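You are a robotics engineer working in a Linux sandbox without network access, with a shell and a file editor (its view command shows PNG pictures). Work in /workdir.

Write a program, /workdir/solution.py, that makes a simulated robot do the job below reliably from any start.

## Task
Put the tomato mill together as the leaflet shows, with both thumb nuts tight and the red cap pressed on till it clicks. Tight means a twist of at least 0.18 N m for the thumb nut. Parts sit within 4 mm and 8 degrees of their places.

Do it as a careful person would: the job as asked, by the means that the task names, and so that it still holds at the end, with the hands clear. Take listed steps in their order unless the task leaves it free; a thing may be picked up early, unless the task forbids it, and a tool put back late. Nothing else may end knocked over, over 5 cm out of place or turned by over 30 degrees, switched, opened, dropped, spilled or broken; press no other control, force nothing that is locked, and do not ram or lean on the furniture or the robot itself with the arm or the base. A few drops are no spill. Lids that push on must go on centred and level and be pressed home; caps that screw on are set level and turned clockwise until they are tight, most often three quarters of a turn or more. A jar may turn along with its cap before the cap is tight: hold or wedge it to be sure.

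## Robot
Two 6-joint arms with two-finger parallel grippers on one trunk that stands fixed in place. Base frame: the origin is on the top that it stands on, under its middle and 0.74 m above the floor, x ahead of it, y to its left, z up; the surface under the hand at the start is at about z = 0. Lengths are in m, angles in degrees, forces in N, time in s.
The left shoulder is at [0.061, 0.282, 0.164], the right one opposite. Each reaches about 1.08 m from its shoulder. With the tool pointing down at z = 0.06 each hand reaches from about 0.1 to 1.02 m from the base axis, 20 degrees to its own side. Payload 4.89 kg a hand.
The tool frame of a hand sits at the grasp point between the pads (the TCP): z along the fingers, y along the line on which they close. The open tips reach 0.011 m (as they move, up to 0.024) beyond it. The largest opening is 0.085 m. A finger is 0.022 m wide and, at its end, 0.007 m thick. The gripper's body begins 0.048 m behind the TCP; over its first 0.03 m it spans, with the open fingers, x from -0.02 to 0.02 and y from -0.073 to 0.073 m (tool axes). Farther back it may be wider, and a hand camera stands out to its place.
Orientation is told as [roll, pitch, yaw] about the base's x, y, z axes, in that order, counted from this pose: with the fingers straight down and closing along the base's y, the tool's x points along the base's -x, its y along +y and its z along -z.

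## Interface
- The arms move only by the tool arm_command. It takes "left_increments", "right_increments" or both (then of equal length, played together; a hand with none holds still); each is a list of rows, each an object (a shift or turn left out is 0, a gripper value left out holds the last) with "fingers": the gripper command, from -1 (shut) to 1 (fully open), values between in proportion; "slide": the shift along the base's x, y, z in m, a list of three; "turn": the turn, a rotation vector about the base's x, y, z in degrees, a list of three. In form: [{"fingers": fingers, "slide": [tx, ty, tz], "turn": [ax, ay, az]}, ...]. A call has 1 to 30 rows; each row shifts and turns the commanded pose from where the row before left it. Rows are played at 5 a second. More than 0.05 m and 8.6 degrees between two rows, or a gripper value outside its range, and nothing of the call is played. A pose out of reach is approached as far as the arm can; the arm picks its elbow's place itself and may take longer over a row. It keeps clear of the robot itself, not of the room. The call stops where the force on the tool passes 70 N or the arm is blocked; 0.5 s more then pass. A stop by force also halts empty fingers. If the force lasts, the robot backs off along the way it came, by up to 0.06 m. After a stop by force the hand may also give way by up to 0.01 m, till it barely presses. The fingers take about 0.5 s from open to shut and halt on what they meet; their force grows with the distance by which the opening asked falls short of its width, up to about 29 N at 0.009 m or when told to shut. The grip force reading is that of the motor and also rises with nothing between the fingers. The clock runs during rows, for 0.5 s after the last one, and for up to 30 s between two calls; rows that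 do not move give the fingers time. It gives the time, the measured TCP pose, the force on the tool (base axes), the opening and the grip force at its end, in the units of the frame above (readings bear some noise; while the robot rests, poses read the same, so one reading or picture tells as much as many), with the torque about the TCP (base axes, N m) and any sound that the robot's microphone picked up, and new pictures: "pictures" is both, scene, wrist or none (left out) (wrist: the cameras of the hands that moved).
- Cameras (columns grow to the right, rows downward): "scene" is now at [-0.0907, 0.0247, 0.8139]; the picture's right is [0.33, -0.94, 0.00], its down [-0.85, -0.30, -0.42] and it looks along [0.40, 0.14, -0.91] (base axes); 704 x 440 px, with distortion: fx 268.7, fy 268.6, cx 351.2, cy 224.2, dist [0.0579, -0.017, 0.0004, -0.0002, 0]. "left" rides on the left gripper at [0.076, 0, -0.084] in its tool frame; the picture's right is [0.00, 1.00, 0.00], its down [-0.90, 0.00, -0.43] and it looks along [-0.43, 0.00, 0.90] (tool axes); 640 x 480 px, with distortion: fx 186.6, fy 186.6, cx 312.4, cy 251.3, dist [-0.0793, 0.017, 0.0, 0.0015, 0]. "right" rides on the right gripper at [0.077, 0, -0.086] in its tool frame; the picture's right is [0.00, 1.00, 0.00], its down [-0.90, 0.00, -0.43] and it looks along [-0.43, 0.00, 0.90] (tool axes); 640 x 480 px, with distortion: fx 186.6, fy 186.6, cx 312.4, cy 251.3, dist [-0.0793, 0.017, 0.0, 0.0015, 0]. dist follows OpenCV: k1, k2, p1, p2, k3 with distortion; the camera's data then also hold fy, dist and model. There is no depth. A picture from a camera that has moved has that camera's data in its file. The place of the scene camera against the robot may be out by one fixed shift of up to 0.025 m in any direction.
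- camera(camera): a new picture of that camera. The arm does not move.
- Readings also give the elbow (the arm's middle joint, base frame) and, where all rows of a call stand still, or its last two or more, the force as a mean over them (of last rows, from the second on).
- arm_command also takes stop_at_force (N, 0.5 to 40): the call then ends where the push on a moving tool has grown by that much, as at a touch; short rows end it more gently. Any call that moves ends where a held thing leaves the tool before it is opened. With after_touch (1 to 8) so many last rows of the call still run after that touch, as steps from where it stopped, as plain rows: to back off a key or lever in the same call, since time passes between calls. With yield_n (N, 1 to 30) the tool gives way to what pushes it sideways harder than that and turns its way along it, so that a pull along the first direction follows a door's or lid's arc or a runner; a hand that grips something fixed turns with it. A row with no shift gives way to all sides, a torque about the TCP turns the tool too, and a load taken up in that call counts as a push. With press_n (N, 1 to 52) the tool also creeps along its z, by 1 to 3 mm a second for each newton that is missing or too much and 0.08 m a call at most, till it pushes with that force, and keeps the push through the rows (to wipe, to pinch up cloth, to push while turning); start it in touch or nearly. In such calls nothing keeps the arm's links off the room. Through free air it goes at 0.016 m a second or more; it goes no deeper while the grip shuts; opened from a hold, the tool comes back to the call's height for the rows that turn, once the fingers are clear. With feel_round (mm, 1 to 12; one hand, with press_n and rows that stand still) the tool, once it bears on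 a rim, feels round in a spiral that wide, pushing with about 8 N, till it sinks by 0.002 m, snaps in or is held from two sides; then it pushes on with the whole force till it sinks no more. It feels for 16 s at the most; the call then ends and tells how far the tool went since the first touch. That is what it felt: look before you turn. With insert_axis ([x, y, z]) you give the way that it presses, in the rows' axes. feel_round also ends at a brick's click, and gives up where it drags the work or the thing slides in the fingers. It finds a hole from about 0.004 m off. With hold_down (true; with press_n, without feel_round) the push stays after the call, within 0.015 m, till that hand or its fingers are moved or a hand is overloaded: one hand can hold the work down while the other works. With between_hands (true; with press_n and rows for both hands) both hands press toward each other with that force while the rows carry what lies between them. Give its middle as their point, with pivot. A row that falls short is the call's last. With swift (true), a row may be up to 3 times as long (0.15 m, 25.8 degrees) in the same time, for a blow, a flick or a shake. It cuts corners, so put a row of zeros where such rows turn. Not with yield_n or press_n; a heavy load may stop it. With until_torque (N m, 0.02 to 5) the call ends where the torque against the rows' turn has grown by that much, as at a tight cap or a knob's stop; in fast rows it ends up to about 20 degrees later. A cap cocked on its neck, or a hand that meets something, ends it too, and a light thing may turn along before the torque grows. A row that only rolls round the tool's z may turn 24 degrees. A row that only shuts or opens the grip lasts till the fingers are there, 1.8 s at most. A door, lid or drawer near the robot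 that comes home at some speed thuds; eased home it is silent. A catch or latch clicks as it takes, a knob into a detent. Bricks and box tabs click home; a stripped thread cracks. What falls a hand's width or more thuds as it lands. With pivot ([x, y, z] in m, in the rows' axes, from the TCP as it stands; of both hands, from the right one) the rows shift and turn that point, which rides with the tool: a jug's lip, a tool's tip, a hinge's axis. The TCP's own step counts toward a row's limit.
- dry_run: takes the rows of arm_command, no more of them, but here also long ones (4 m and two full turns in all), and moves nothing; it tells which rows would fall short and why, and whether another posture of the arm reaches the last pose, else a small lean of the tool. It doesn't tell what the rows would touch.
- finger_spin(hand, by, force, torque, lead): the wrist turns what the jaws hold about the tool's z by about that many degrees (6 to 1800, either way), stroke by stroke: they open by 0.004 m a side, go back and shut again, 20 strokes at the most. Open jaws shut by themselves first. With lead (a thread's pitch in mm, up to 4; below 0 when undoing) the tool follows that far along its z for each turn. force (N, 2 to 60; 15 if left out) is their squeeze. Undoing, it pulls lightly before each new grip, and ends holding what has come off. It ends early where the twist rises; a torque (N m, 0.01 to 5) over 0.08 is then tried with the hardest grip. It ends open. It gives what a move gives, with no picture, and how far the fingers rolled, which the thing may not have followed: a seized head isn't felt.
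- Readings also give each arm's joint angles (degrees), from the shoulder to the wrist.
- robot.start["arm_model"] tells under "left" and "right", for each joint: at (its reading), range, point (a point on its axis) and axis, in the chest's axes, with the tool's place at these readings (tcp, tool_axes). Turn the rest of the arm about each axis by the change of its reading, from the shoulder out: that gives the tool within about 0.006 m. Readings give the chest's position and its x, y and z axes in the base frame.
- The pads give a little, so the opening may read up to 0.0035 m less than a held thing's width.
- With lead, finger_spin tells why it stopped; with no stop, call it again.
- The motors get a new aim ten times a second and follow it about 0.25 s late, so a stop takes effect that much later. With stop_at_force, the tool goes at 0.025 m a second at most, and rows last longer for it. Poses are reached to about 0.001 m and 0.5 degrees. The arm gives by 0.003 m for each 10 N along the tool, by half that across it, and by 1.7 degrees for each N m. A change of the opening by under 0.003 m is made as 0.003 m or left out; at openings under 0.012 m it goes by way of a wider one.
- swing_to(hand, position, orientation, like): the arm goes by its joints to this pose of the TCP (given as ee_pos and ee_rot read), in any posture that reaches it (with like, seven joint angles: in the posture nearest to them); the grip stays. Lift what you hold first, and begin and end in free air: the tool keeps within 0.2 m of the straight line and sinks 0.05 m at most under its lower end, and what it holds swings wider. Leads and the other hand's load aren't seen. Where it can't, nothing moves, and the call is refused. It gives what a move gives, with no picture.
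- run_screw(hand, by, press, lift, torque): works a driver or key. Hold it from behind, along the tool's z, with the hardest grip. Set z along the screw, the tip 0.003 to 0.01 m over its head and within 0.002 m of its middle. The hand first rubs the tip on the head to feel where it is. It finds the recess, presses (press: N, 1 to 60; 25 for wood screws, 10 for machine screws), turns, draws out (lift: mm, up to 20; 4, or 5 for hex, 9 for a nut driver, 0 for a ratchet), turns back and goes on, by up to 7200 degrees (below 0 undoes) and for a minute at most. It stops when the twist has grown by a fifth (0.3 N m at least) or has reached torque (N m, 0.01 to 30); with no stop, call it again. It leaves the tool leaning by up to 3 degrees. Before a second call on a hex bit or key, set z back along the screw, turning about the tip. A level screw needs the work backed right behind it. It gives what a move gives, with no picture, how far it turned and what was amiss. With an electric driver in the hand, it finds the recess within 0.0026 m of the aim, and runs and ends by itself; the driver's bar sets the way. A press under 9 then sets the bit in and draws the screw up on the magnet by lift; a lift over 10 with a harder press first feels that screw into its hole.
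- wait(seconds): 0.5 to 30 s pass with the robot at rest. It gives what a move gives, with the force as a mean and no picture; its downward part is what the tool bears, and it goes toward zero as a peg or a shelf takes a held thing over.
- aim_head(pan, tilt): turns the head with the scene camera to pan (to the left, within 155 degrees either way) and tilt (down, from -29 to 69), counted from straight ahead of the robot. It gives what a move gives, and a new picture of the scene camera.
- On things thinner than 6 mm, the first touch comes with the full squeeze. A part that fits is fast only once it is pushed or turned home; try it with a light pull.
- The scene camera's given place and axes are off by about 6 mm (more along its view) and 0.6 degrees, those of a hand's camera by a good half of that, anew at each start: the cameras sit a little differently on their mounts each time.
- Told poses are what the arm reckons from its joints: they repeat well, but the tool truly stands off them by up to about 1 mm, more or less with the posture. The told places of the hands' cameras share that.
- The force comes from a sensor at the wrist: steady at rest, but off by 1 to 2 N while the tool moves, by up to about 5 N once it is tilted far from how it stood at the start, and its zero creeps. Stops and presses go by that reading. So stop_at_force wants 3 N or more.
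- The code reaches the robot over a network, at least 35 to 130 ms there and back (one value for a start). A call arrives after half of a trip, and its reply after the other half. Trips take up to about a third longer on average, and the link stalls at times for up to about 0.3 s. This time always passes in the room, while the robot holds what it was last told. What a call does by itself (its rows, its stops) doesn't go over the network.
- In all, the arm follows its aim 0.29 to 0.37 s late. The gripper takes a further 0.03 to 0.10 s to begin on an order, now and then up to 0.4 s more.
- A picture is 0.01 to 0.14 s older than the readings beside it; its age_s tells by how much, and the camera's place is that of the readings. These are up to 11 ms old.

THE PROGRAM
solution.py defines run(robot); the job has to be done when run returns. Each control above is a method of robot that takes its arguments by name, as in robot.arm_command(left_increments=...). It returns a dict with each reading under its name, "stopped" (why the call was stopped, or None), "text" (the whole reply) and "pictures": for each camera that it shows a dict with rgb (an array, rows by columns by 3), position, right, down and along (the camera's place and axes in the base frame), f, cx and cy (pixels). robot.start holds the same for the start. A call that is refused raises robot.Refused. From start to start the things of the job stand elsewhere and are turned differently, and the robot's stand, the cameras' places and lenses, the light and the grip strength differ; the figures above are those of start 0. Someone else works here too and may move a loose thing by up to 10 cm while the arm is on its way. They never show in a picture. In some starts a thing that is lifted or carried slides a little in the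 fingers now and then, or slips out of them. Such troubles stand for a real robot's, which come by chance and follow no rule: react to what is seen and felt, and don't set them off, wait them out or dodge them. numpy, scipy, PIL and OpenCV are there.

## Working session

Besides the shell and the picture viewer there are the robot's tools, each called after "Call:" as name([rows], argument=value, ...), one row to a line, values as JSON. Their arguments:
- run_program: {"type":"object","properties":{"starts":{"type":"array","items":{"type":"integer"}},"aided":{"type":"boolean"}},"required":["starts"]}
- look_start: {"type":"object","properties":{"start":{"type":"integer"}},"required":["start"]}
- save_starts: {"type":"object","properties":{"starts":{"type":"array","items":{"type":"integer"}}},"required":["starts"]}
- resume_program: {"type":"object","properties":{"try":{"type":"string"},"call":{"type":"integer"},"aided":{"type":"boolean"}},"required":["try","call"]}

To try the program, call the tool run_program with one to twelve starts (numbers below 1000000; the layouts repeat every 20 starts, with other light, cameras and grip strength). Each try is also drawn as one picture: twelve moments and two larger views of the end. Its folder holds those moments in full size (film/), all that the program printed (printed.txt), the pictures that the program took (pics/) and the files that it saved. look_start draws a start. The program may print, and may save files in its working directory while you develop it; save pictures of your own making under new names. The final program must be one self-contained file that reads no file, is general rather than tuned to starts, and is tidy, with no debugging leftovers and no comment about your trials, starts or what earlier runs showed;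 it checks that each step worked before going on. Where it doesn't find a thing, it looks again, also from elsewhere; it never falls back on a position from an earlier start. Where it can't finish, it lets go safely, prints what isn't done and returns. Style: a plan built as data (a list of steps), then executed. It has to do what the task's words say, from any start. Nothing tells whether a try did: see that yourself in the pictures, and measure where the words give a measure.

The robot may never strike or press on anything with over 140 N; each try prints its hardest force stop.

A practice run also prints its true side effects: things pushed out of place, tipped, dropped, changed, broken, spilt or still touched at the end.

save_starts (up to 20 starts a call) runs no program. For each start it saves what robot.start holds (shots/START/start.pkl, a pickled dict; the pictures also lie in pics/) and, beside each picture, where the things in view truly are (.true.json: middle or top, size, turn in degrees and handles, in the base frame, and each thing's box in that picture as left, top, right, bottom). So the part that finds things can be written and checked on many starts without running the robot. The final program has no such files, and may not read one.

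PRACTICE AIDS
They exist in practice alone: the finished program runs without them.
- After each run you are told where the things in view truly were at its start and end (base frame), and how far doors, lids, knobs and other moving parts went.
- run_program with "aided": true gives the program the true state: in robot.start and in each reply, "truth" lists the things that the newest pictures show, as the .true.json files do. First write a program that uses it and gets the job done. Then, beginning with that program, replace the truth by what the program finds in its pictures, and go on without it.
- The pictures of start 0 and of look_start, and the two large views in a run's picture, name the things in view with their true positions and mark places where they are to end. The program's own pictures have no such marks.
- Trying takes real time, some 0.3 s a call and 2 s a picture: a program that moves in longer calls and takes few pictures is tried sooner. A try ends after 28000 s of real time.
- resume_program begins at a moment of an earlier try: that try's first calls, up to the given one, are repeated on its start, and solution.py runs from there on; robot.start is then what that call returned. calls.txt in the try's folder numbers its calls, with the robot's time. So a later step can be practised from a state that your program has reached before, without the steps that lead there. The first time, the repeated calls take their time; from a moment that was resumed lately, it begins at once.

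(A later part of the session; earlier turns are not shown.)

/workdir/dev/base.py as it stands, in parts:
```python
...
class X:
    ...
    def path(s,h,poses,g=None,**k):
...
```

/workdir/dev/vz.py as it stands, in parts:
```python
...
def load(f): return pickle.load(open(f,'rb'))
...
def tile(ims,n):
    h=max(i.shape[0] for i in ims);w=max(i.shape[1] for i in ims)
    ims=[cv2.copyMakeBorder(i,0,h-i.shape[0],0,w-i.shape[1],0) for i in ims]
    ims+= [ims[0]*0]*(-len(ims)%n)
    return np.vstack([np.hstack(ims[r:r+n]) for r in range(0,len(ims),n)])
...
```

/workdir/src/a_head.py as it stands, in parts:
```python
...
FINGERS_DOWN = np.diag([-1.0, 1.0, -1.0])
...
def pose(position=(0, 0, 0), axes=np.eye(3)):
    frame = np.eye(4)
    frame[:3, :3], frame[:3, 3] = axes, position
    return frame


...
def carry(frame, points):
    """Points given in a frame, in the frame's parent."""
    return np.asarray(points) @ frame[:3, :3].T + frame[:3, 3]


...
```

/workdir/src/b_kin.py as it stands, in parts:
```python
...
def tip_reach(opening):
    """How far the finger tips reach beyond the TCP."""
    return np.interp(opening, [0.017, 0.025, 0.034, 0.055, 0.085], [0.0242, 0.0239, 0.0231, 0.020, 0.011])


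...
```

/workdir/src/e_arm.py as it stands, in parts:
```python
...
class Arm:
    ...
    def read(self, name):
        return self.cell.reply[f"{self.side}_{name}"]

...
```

Call:
run_program(starts=[20,27,29,31,34,35,36,39], aided=true)

```text
start 20: the program ran to its end; ended at 69 s after 34 calls; force stops 0; side effects: none; picture: runs/010_start20/film.png
truly, at the start (base frame, m): sieve plate middle [0.117, 0.209, 0.01], turned 178.0 degrees; mill paddle middle [0.369, 0.238, 0.059], turned -82.0 degrees; coil spring middle [0.233, 0.428, 0.016], turned -149.0 degrees; mill bridge middle [0.192, -0.157, 0.016], turned -14.0 degrees; mill crank middle [0.243, -0.306, 0.023], turned 23.0 degrees; thumb nut middle [0.381, -0.189, 0.008], turned -105.0 degrees; thumb nut middle [0.388, -0.343, 0.008], turned 178.0 degrees; crank cap middle [0.587, 0.223, 0.009], turned -54.0 degrees; paddle holder middle [0.369, 0.238, 0.014], turned -82.0 degrees; leaflet middle [0.587, -0.029, 0.133], turned -87.0 degrees; mill bowl middle [0.29, 0.05, 0.077], turned -90.0 degrees
truly, at the end (base frame, m): sieve plate middle [0.117, 0.209, 0.01], turned 178.0 degrees; mill paddle middle [0.369, 0.238, 0.059], turned -82.0 degrees; coil spring middle [0.233, 0.428, 0.016], turned -149.0 degrees; mill bridge middle [0.192, -0.157, 0.016], turned -14.0 degrees; mill crank middle [0.243, -0.306, 0.023], turned 23.0 degrees; thumb nut middle [0.381, -0.189, 0.008], turned -105.0 degrees; thumb nut middle [0.388, -0.343, 0.008], turned 178.0 degrees; crank cap middle [0.587, 0.223, 0.009], turned -54.0 degrees; mill bowl middle [0.29, 0.05, 0.077], turned -90.0 degrees; bridge holder middle [0.192, -0.157, 0.006], turned -104.0 degrees; paddle holder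 middle [0.369, 0.238, 0.014], turned -82.0 degrees; leaflet middle [0.587, -0.029, 0.133], turned -87.0 degrees
real 159.41609740257263 cpu 0.9257942

start 27: the program ran to its end; ended at 70 s after 33 calls; force stops 0; side effects: none; picture: runs/010_start27/film.png
truly, at the start (base frame, m): sieve plate middle [0.271, 0.199, 0.01], turned 173.0 degrees; mill paddle middle [0.526, 0.254, 0.043], turned 68.0 degrees; coil spring middle [0.479, 0.032, 0.016], turned 17.0 degrees; mill bridge middle [0.385, -0.186, 0.016], turned 16.0 degrees; mill crank middle [0.352, -0.317, 0.023], turned 91.0 degrees; thumb nut middle [0.442, -0.366, 0.008], turned -30.0 degrees; thumb nut middle [0.519, -0.352, 0.008], turned -65.0 degrees; crank cap middle [0.423, 0.336, 0.009], turned -166.0 degrees; mill bowl middle [0.34, 0.0, 0.077], turned -90.0 degrees; leaflet middle [0.688, -0.063, 0.133], turned -88.0 degrees; paddle holder middle [0.457, 0.205, 0.014], turned -107.0 degrees; bridge holder middle [0.385, -0.186, 0.006], turned -74.0 degrees
truly, at the end (base frame, m): sieve plate middle [0.271, 0.199, 0.01], turned 173.0 degrees; mill paddle middle [0.526, 0.254, 0.043], turned 68.0 degrees; mill bridge middle [0.385, -0.186, 0.016], turned 16.0 degrees; mill crank middle [0.352, -0.317, 0.023], turned 91.0 degrees; thumb nut middle [0.442, -0.366, 0.008], turned -30.0 degrees; thumb nut middle [0.519, -0.352, 0.008], turned -65.0 degrees; crank cap middle [0.423, 0.336, 0.009], turned -166.0 degrees; mill bowl middle [0.34, 0.0, 0.077], turned -90.0 degrees; bridge holder middle [0.385, -0.186, 0.006], turned -74.0 degrees; paddle holder middle [0.457, 0.205, 0.014], turned -107.0 degrees; leaflet middle [0.688, -0.063, 0.133], turned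 -88.0 degrees
real 144.826500415802 cpu 0.923776561

start 29: the program ran to its end; ended at 72 s after 34 calls; force stops 0; side effects: none; picture: runs/010_start29/film.png
truly, at the start (base frame, m): sieve plate middle [0.15, 0.288, 0.01], turned -103.0 degrees; mill paddle middle [0.369, 0.504, 0.044], turned 13.0 degrees; coil spring middle [0.306, 0.304, 0.016], turned -91.0 degrees; mill bridge middle [0.331, -0.083, 0.016], turned 17.0 degrees; mill crank middle [0.134, -0.194, 0.023], turned 73.0 degrees; thumb nut middle [0.345, -0.266, 0.008], turned 94.0 degrees; thumb nut middle [0.435, -0.213, 0.008], turned -149.0 degrees; crank cap middle [0.207, 0.441, 0.009], turned -136.0 degrees; leaflet middle [0.654, 0.03, 0.133], turned -103.0 degrees; mill bowl middle [0.34, 0.1, 0.077], turned -90.0 degrees; paddle holder middle [0.435, 0.305, 0.014], turned -90.0 degrees; bridge holder middle [0.331, -0.083, 0.006], turned -73.0 degrees
truly, at the end (base frame, m): sieve plate middle [0.15, 0.288, 0.01], turned -103.0 degrees; mill paddle middle [0.369, 0.504, 0.044], turned 13.0 degrees; coil spring middle [0.306, 0.304, 0.016], turned -91.0 degrees; mill bridge middle [0.331, -0.083, 0.016], turned 17.0 degrees; mill crank middle [0.134, -0.194, 0.023], turned 73.0 degrees; thumb nut middle [0.345, -0.266, 0.008], turned 94.0 degrees; thumb nut middle [0.435, -0.213, 0.008], turned -149.0 degrees; crank cap middle [0.207, 0.441, 0.009], turned -136.0 degrees; mill bowl middle [0.34, 0.1, 0.077], turned -90.0 degrees; bridge holder middle [0.331, -0.083, 0.006], turned -73.0 degrees; paddle holder middle [0.435, 0.305, 0.014], turned -90.0 degrees; leaflet middle [0.654, 0.03, 0.133], turned -103.0 degrees
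real 162.1994285583496 cpu 0.917809095

start 31: the program ran to its end; ended at 55 s after 23 calls; force stops 0; side effects: none; picture: runs/010_start31/film.png
truly, at the start (base frame, m): sieve plate middle [0.154, 0.271, 0.01], turned -163.0 degrees; mill paddle middle [0.507, 0.425, 0.044], turned -101.0 degrees; coil spring middle [0.361, 0.53, 0.016], turned -89.0 degrees; mill bridge middle [0.277, -0.031, 0.016], turned -5.0 degrees; mill crank middle [0.493, 0.082, 0.023], turned 9.0 degrees; thumb nut middle [0.45, -0.163, 0.008], turned 148.0 degrees; thumb nut middle [0.341, -0.133, 0.008], turned 35.0 degrees; crank cap middle [0.243, 0.447, 0.009], turned -142.0 degrees; leaflet middle [0.684, 0.104, 0.133], turned -81.0 degrees
truly, at the end (base frame, m): sieve plate middle [0.154, 0.271, 0.01], turned -163.0 degrees; mill paddle middle [0.507, 0.425, 0.044], turned -101.0 degrees; coil spring middle [0.361, 0.53, 0.016], turned -89.0 degrees; mill bridge middle [0.277, -0.031, 0.016], turned -5.0 degrees; mill crank middle [0.493, 0.082, 0.023], turned 9.0 degrees; thumb nut middle [0.45, -0.163, 0.008], turned 148.0 degrees; thumb nut middle [0.341, -0.133, 0.008], turned 35.0 degrees; crank cap middle [0.243, 0.447, 0.009], turned -142.0 degrees; mill bowl middle [0.346, 0.15, 0.077], turned -93.0 degrees; paddle holder middle [0.404, 0.379, 0.014], turned -114.0 degrees; bridge holder middle [0.277, -0.031, 0.006], turned -95.0 degrees
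real 110.90237998962402 cpu 0.67331261

start 34: the program ran to its end; ended at 72 s after 35 calls; force stops 0; side effects: none; picture: runs/010_start34/film.png
truly, at the start (base frame, m): sieve plate middle [0.117, 0.212, 0.01], turned -90.0 degrees; mill paddle middle [0.37, 0.246, 0.059], turned -78.0 degrees; coil spring middle [0.413, 0.099, 0.016], turned -61.0 degrees; mill bridge middle [0.369, -0.188, 0.016], turned -18.0 degrees; mill crank middle [0.094, -0.274, 0.023], turned 73.0 degrees; thumb nut middle [0.384, -0.329, 0.008], turned -163.0 degrees; thumb nut middle [0.315, -0.28, 0.008], turned 76.0 degrees; crank cap middle [0.252, 0.314, 0.009], turned 52.0 degrees; leaflet middle [0.606, 0.025, 0.133], turned -88.0 degrees; paddle holder middle [0.37, 0.246, 0.014], turned -78.0 degrees; mill bowl middle [0.29, 0.0, 0.077], turned -90.0 degrees
truly, at the end (base frame, m): sieve plate middle [0.117, 0.212, 0.01], turned -90.0 degrees; mill paddle middle [0.37, 0.246, 0.059], turned -78.0 degrees; coil spring middle [0.413, 0.099, 0.016], turned -61.0 degrees; mill bridge middle [0.369, -0.188, 0.016], turned -18.0 degrees; mill crank middle [0.094, -0.274, 0.023], turned 73.0 degrees; thumb nut middle [0.384, -0.329, 0.008], turned -163.0 degrees; thumb nut middle [0.315, -0.28, 0.008], turned 76.0 degrees; crank cap middle [0.252, 0.314, 0.009], turned 52.0 degrees; mill bowl middle [0.29, 0.0, 0.077], turned -90.0 degrees; bridge holder middle [0.369, -0.188, 0.006], turned -108.0 degrees; leaflet middle [0.606, 0.025, 0.133], turned -88.0 degrees; paddle holder middle [0.37, 0.246, 0.014], turned -78.0 degrees
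real 155.84529209136963 cpu 0.936847219

start 35: the program ran to its end; ended at 67 s after 33 calls; force stops 0; side effects: none; picture: runs/010_start35/film.png
truly, at the start (base frame, m): sieve plate middle [0.069, 0.179, 0.01], turned 52.0 degrees; mill paddle middle [0.418, 0.165, 0.052], turned 81.0 degrees; coil spring middle [0.306, 0.31, 0.016], turned -111.0 degrees; mill bridge middle [0.388, -0.266, 0.016], turned -15.0 degrees; mill crank middle [0.302, -0.422, 0.023], turned -134.0 degrees; thumb nut middle [0.416, -0.019, 0.008], turned -74.0 degrees; thumb nut middle [0.219, -0.241, 0.008], turned -9.0 degrees; crank cap middle [0.222, 0.152, 0.009], turned 124.0 degrees; leaflet middle [0.604, 0.069, 0.133], turned -89.0 degrees; mill bowl middle [0.29, -0.05, 0.077], turned -90.0 degrees; paddle holder middle [0.368, 0.175, 0.014], turned -98.0 degrees
truly, at the end (base frame, m): sieve plate middle [0.069, 0.179, 0.01], turned 52.0 degrees; mill paddle middle [0.418, 0.165, 0.052], turned 81.0 degrees; coil spring middle [0.306, 0.31, 0.016], turned -111.0 degrees; mill bridge middle [0.388, -0.266, 0.016], turned -15.0 degrees; mill crank middle [0.302, -0.422, 0.023], turned -134.0 degrees; thumb nut middle [0.219, -0.241, 0.008], turned -9.0 degrees; crank cap middle [0.222, 0.152, 0.009], turned 124.0 degrees; mill bowl middle [0.29, -0.05, 0.077], turned -90.0 degrees; bridge holder middle [0.388, -0.266, 0.006], turned -105.0 degrees; paddle holder middle [0.368, 0.175, 0.014], turned -98.0 degrees; leaflet middle [0.604, 0.069, 0.133], turned -89.0 degrees
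real 144.24184441566467 cpu 0.926050055

start 36: the program ran to its end; ended at 69 s after 33 calls; force stops 0; side effects: none; picture: runs/010_start36/film.png
truly, at the start (base frame, m): sieve plate middle [0.192, 0.381, 0.01], turned -93.0 degrees; mill paddle middle [0.457, 0.292, 0.044], turned 162.0 degrees; coil spring middle [0.148, 0.193, 0.016], turned -131.0 degrees; mill bridge middle [0.319, -0.076, 0.016], turned -14.0 degrees; mill crank middle [0.217, -0.298, 0.023], turned -99.0 degrees; thumb nut middle [0.433, -0.214, 0.008], turned 91.0 degrees; thumb nut middle [0.265, -0.195, 0.008], turned 168.0 degrees; crank cap middle [0.337, 0.458, 0.009], turned 43.0 degrees; mill bowl middle [0.34, 0.1, 0.077], turned -90.0 degrees; paddle holder middle [0.387, 0.298, 0.014], turned -130.0 degrees; leaflet middle [0.639, 0.058, 0.133], turned -90.0 degrees; bridge holder middle [0.319, -0.076, 0.006], turned -104.0 degrees
truly, at the end (base frame, m): sieve plate middle [0.192, 0.381, 0.01], turned -93.0 degrees; mill paddle middle [0.457, 0.292, 0.044], turned 162.0 degrees; coil spring middle [0.148, 0.193, 0.016], turned -131.0 degrees; mill bridge middle [0.319, -0.076, 0.016], turned -14.0 degrees; mill crank middle [0.217, -0.298, 0.023], turned -99.0 degrees; thumb nut middle [0.433, -0.214, 0.008], turned 91.0 degrees; thumb nut middle [0.265, -0.195, 0.008], turned 168.0 degrees; crank cap middle [0.337, 0.458, 0.009], turned 43.0 degrees; mill bowl middle [0.34, 0.1, 0.077], turned -90.0 degrees; bridge holder middle [0.319, -0.076, 0.006], turned -104.0 degrees; paddle holder middle [0.387, 0.298, 0.014], turned -130.0 degrees; leaflet middle [0.639, 0.058, 0.133], turned -90.0 degrees
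real 163.22608256340027 cpu 0.920213368

start 39: the program ran to its end; ended at 68 s after 33 calls; force stops 0; side effects: none; picture: runs/010_start39/film.png
truly, at the start (base frame, m): sieve plate middle [0.18, 0.208, 0.01], turned -102.0 degrees; mill paddle middle [0.381, 0.172, 0.051], turned 145.0 degrees; coil spring middle [0.114, 0.074, 0.016], turned 10.0 degrees; mill bridge middle [0.365, -0.235, 0.016], turned 2.0 degrees; mill crank middle [0.204, -0.479, 0.023], turned 37.0 degrees; thumb nut middle [0.133, -0.198, 0.008], turned 145.0 degrees; thumb nut middle [0.069, -0.276, 0.008], turned -17.0 degrees; crank cap middle [0.378, 0.301, 0.009], turned -21.0 degrees; leaflet middle [0.605, 0.04, 0.133], turned -89.0 degrees; mill bowl middle [0.24, -0.05, 0.077], turned -90.0 degrees
truly, at the end (base frame, m): sieve plate middle [0.18, 0.208, 0.01], turned -102.0 degrees; mill paddle middle [0.381, 0.172, 0.051], turned 145.0 degrees; coil spring middle [0.114, 0.074, 0.016], turned 10.0 degrees; mill bridge middle [0.365, -0.235, 0.016], turned 2.0 degrees; mill crank middle [0.204, -0.479, 0.023], turned 37.0 degrees; thumb nut middle [0.133, -0.198, 0.008], turned 145.0 degrees; thumb nut middle [0.069, -0.276, 0.008], turned -17.0 degrees; crank cap middle [0.378, 0.301, 0.009], turned -21.0 degrees; mill bowl middle [0.24, -0.05, 0.077], turned -90.0 degrees; bridge holder middle [0.365, -0.235, 0.006], turned -88.0 degrees; paddle holder middle [0.338, 0.192, 0.014], turned -92.0 degrees; leaflet middle [0.605, 0.04, 0.133], turned -89.0 degrees
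real 161.85236382484436 cpu 0.904539147
```

```bash
cd /workdir && cat runs/010_start31/calls.txt | cut -c1-160 | head -30; for f in shots/11/pics/*.true.json; do echo $f; python3 -c "
import json,sys
d=json.load(open('$f'))
d=d if isinstance(d,list) else d.get('things',d)
for t in d: print(t['name'],t.get('centre'),t.get('yaw'))
"; done; python3 - <<'E'
import sys;sys.path.insert(0,'/workdir/dev')
from vz import *
for f in sorted(glob.glob('/workdir/runs/010_start31/s0*.pkl')):
    d=load(f);print(f[-18:],[(t['centre'],t['yaw']) for t in d['truth'] if t['name']=='mill bowl'],[t['name'] for t in d['truth']])
print(d['truth'][0])
E
```

```text
1 1.1 s arm_command
2 4.3 s arm_command
3 11.0 s arm_command
4 12.2 s arm_command
5 16.3 s arm_command
6 16.4 s camera
7 19.3 s arm_command
8 19.4 s camera
9 22.6 s arm_command
10 22.6 s camera
11 29.4 s arm_command
12 30.9 s arm_command
13 37.7 s arm_command
14 38.8 s arm_command
15 45.5 s arm_command
16 46.7 s arm_command
17 48.8 s arm_command
18 48.9 s camera
19 51.8 s arm_command
20 51.9 s camera
21 55.1 s arm_command
22 55.1 s camera
23 55.2 s camera
shots/11/pics/000_left.true.json
sieve plate [0.154, 0.271, 0.01] -163.0
mill paddle [0.507, 0.425, 0.044] -101.0
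coil spring [0.361, 0.53, 0.016] -89.0
mill bridge [0.277, -0.031, 0.016] -5.0
mill crank [0.493, 0.082, 0.023] 9.0
thumb nut [0.45, -0.163, 0.008] 148.0
thumb nut [0.341, -0.133, 0.008] 35.0
crank cap [0.243, 0.447, 0.009] -142.0
paddle holder [0.404, 0.379, 0.014] -114.0
shots/11/pics/000_right.true.json
sieve plate [0.154, 0.271, 0.01] -163.0
mill paddle [0.507, 0.425, 0.044] -101.0
coil spring [0.361, 0.53, 0.016] -89.0
mill bridge [0.277, -0.031, 0.016] -5.0
mill crank [0.493, 0.082, 0.023] 9.0
thumb nut [0.45, -0.163, 0.008] 148.0
thumb nut [0.341, -0.133, 0.008] 35.0
crank cap [0.243, 0.447, 0.009] -142.0
paddle holder [0.404, 0.379, 0.014] -114.0
shots/11/pics/000_scene.true.json
sieve plate [0.154, 0.271, 0.01] -163.0
mill paddle [0.507, 0.425, 0.044] -101.0
coil spring [0.361, 0.53, 0.016] -89.0
mill bridge [0.277, -0.031, 0.016] -5.0
mill crank [0.493, 0.082, 0.023] 9.0
thumb nut [0.45, -0.163, 0.008] 148.0
thumb nut [0.341, -0.133, 0.008] 35.0
crank cap [0.243, 0.447, 0.009] -142.0
paddle holder [0.404, 0.379, 0.014] -114.0
31/s000_survey.pkl [([0.346, 0.15, 0.077], -93.0)] ['sieve plate', 'mill paddle', 'coil spring', 'mill bridge', 'mill crank', 'thumb nut', 'thumb nut', 'crank cap', 'mill bowl', 'paddle holder', 'leaflet']
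31/s001_survey.pkl [([0.346, 0.15, 0.077], -93.0)] ['sieve plate', 'mill paddle', 'coil spring', 'mill bridge', 'mill crank', 'thumb nut', 'thumb nut', 'crank cap', 'mill bowl', 'bridge holder', 'leaflet']
31/s002_survey.pkl [] ['sieve plate', 'mill paddle', 'mill bridge', 'mill crank', 'thumb nut', 'thumb nut', 'bridge holder']
31/s003_survey.pkl [] ['sieve plate', 'mill paddle', 'mill bridge', 'mill crank', 'thumb nut', 'thumb nut', 'bridge holder']
31/s004_survey.pkl [([0.346, 0.15, 0.077], -93.0)] ['sieve plate', 'mill paddle', 'coil spring', 'mill bridge', 'mill crank', 'thumb nut', 'thumb nut', 'crank cap', 'mill bowl', 'bridge holder', 'leaflet']
31/s005_survey.pkl [([0.346, 0.15, 0.077], -93.0)] ['sieve plate', 'mill paddle', 'coil spring', 'mill bridge', 'mill crank', 'thumb nut', 'thumb nut', 'crank cap', 'mill bowl', 'paddle holder', 'bridge holder']
t31/s006_scene.pkl [([0.346, 0.15, 0.077], -93.0)] ['sieve plate', 'mill paddle', 'coil spring', 'mill bridge', 'mill crank', 'thumb nut', 'thumb nut', 'crank cap', 'mill bowl', 'paddle holder', 'bridge holder']
{'name': 'sieve plate', 'centre': [0.154, 0.271, 0.01], 'size': [0.106, 0.106, 0.019], 'yaw': -163.0, 'tilt': 0, 'foot_top_z': [0.0, 0.019]}
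```

View /workdir/runs/010_start31/film.png

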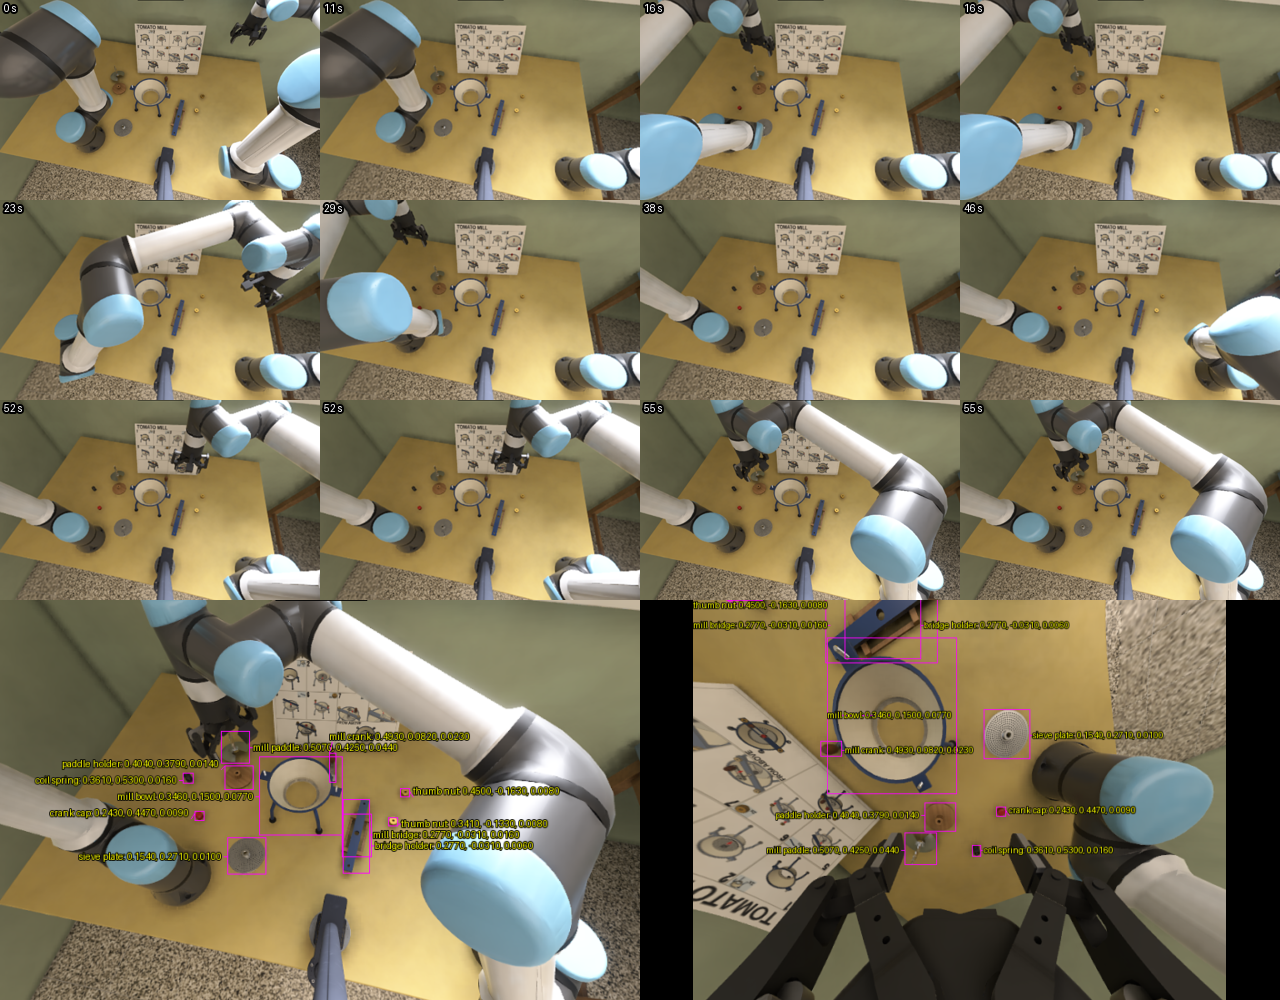

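```bash
cd /workdir && python3 - <<'E'
import sys;sys.path.insert(0,'/workdir/dev')
from vz import *
ims=[]
for r,i in (('010_start35',0),('010_start39',7),('010_start29',1),('010_start20',8)):
    d=load(glob.glob(f'/workdir/runs/{r}/s{i:03d}*.pkl')[0]);ims.append(d['pic']['rgb'][::-1,::-1,::-1].copy())
print({k:(v if k!='rgb' else v.shape) for k,v in d['pic'].items()})
cv2.imwrite('v/a.png',tile(ims,2))
E
```

```text
{'position': array([0.2608, 0.2129, 0.3954]), 'right': array([-0.8648,  0.5022, -0.0016]), 'down': array([0.4518, 0.7793, 0.4342]), 'along': array([ 0.2194,  0.3748, -0.9008]), 'f': 186.6, 'cx': 312.4, 'cy': 251.3, 'fy': 186.6, 'dist': array([-0.0793,  0.017 ,  0.    ,  0.0015,  0.    ]), 'model': 'radial', 'age_s': 0.022, 'rgb': (480, 640, 3)}
```

View /workdir/v/a.png

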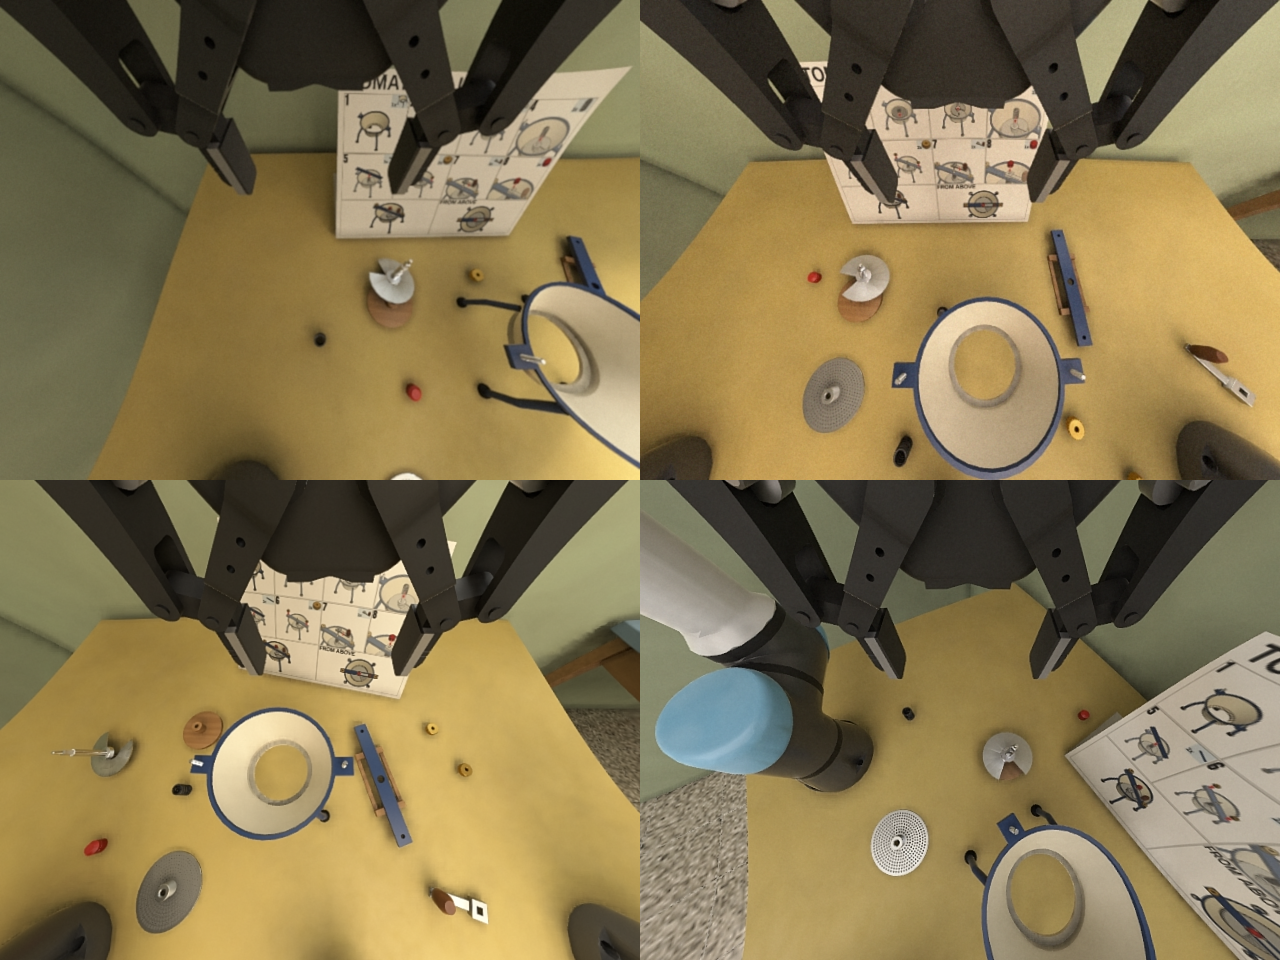

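```bash
cd /workdir && ls runs/006_start14/*.pkl | tr '\n' ' ' && cat > src/d_view.py <<'E'


# ---------------------------------------------------------------- pictures

def sample(image, uv):
    """An image's values at any stack of pixel places."""
    flat = uv.reshape(-1, 2).astype(np.float32)
    padded = np.resize(flat, (len(flat) // 1024 + 1, 1024, 2))
    values = cv2.remap(image, padded, None, cv2.INTER_LINEAR, borderMode=cv2.BORDER_REPLICATE)
    return values.reshape(-1, *image.shape[2:])[:len(flat)].reshape(uv.shape[:-1] + image.shape[2:])


def gripper_hulls(opening):
    """Convex pieces, in the tool frame, that cover the gripper as its camera sees it."""
    tip, half = tip_reach(opening), opening / 2
    pieces = [[(x, y, z) for x in (-0.03, 0.022) for y in (-0.05, 0.05) for z in (-0.047, -0.07)]]
    for side in (-1, 1):
        pad = [(half, tip), (half + 0.007, tip), (half, tip - 0.038), (half + 0.009, tip - 0.038)]
        link = [(half + 0.003, tip - 0.036), (half + 0.024, tip - 0.042), (0.004, -0.07), (0.045 + half * 0.3, -0.07)]
        pieces += [[(x, side * y, z) for x in (-0.011, 0.011) for y, z in pad],
                   [(x, side * y, z) for x in (-0.014, 0.02) for y, z in link]]
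    return [np.array(piece) for piece in pieces]


class View:
    """A picture of a hand's camera, with where it was taken from and what of it the robot hides."""

    def __init__(self, picture, tool, opening, mount):
        self.rgb = picture["rgb"].astype(np.float32)
        self.lens = picture["f"], picture["fy"], picture["cx"], picture["cy"], picture["dist"]
        self.told = pose(picture["position"], np.transpose([picture["right"], picture["down"], picture["along"]]))
        self.tool, self.opening, self.frame = tool, opening, self.told @ mount

    @property
    def eye(self):
        return self.frame[:3, 3]

    def project(self, points, frame=None):
        frame = self.frame if frame is None else frame
        local = (points - frame[:3, 3]) @ frame[:3, :3]
        depth = np.maximum(local[..., 2], 1e-3)
        x, y = np.clip(local[..., 0] / depth, -9, 9), np.clip(local[..., 1] / depth, -9, 9)
        fx, fy, cx, cy, (k1, k2, p1, p2, _) = self.lens
        r2 = np.minimum(x * x + y * y, 6)
        bulge = 1 + r2 * (k1 + k2 * r2)
        return np.stack([fx * (x * bulge + 2 * p1 * x * y + p2 * (r2 + 2 * x * x)) + cx,
                         fy * (y * bulge + 2 * p2 * x * y + p1 * (r2 + 2 * y * y)) + cy], -1)

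    def clear(self, margin):
        mask = np.zeros(self.rgb.shape[:2], np.uint8)
        for piece in gripper_hulls(self.opening):
            corners = self.project(carry(self.tool, piece)).round().astype(np.int32)
            cv2.fillConvexPoly(mask, cv2.convexHull(corners), 1)
        return mask
E
cat > dev/build.sh <<'E'
#!/bin/bash
cd /workdir && cat src/[a-z]_*.py > ${1:-dev/sol.py}
E
chmod +x dev/build.sh; dev/build.sh; python3 - <<'E'
import sys;sys.path.insert(0,'/workdir/dev')
from vz import *
import sol
from sol import *
ims=[]
fs=sorted(glob.glob('/workdir/runs/006_start14/s*.pkl'))
for f in fs[:7]:
    d=load(f);h=d['cam'];r=d['read']
    T=pose(r[h+'_ee_pos'],Rotation.from_euler('xyz',r[h+'_ee_rot'],degrees=True).as_matrix()@FINGERS_DOWN)
    v=View(d['pic'],T,r[h+'_opening'],np.eye(4));m=v.clear(0)
    im=(255*(d['pic']['rgb'][...,::-1]/255.)**0.6).astype(np.uint8).copy()
    cs,_=cv2.findContours(m,cv2.RETR_LIST,cv2.CHAIN_APPROX_NONE);cv2.drawContours(im,cs,-1,(0,0,255),1)
    ims.append(im[240:][::-1,::-1])
cv2.imwrite('v/a.png',tile([ims[i] for i in (0,1,2,3,4,6)],2))
E
```

```text
runs/006_start14/s000_fing.pkl runs/006_start14/s001_fing.pkl runs/006_start14/s002_fing.pkl runs/006_start14/s003_fing.pkl runs/006_start14/s004_fing.pkl runs/006_start14/s005_fing.pkl runs/006_start14/s006_fing.pkl 
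```

View /workdir/v/a.png

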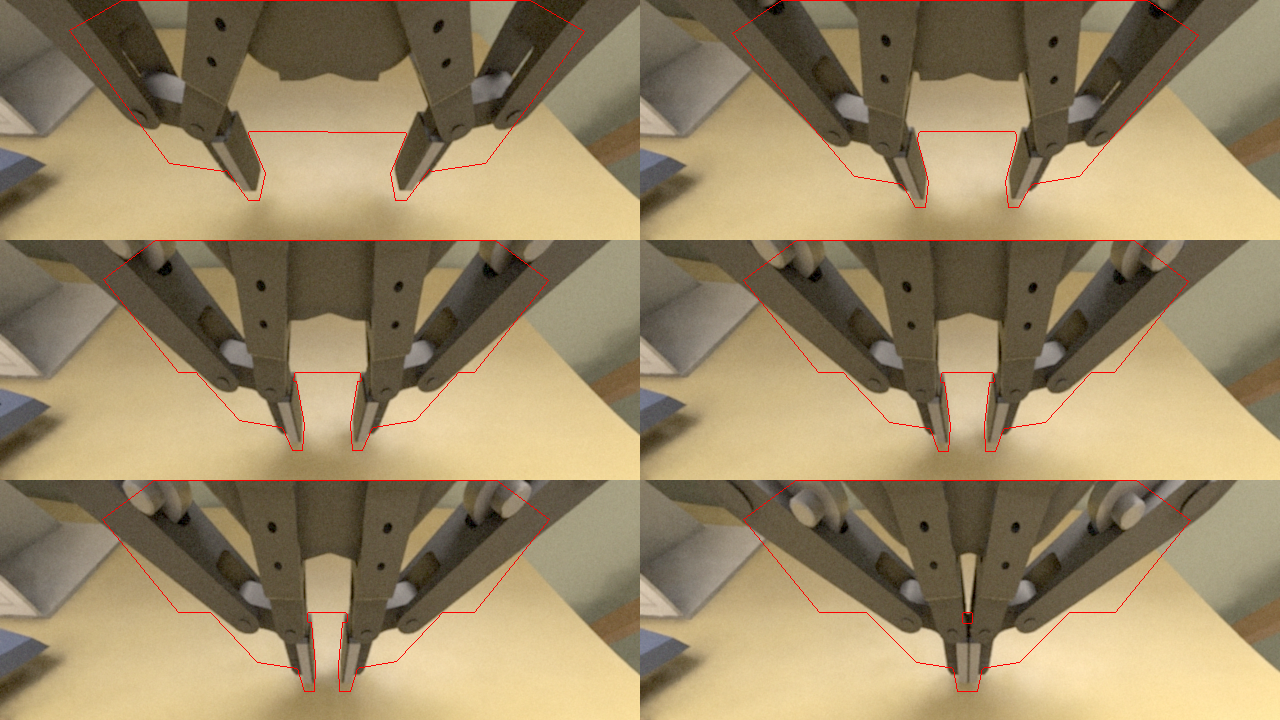

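```bash
cd /workdir && python3 - <<'E'
import re
s=open('src/d_view.py').read()
a=s.index('def gripper_hulls');b=s.index('class View')
s=s[:a]+'''def gripper_hulls(opening):
    """Convex pieces, in the tool frame, that cover the gripper as its camera sees it."""
    tip, half = tip_reach(opening), opening / 2
    pieces = [[(x, y, z) for x in (-0.03, 0.03) for y in (-0.04, 0.04) for z in (-0.071, -0.1)]]
    for side in (-1, 1):
        pad = [(half, tip), (half + 0.007, tip), (half + 0.011, tip - 0.012), (half, tip - 0.04), (half + 0.012, tip - 0.04)]
        link = [(half + 0.001, tip - 0.04), (half + 0.029, tip - 0.044), (0.004 + half / 8, -0.075), (0.075 + half / 3, -0.095)]
        pieces += [[(x, side * y, z) for x in (-0.011, 0.011) for y, z in pad],
                   [(x, side * y, z) for x in (-0.012, 0.014) for y, z in link]]
    return [np.array(piece) for piece in pieces]


'''+s[b:]
open('src/d_view.py','w').write(s)
E
dev/build.sh; cat > dev/t_mask.py <<'E'
import sys;sys.path.insert(0,'/workdir/dev')
from vz import *
from sol import *
ims=[]
fs=sorted(glob.glob('/workdir/runs/006_start14/s*.pkl'))
for f in fs[:7]:
    d=load(f);h=d['cam'];r=d['read']
    T=pose(r[h+'_ee_pos'],Rotation.from_euler('xyz',r[h+'_ee_rot'],degrees=True).as_matrix()@FINGERS_DOWN)
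    v=View(d['pic'],T,r[h+'_opening'],pose((0,-0.004,-0.002)));m=v.clear(0)
    im=(255*(d['pic']['rgb'][...,::-1]/255.)**0.6).astype(np.uint8).copy()
    cs,_=cv2.findContours(m,cv2.RETR_LIST,cv2.CHAIN_APPROX_NONE);cv2.drawContours(im,cs,-1,(0,0,255),1)
    ims.append(im[240:][::-1,::-1])
cv2.imwrite('v/a.png',tile([ims[i] for i in (0,1,3,4)],2))
E
python3 dev/t_mask.py
```

```text
(no output)
```

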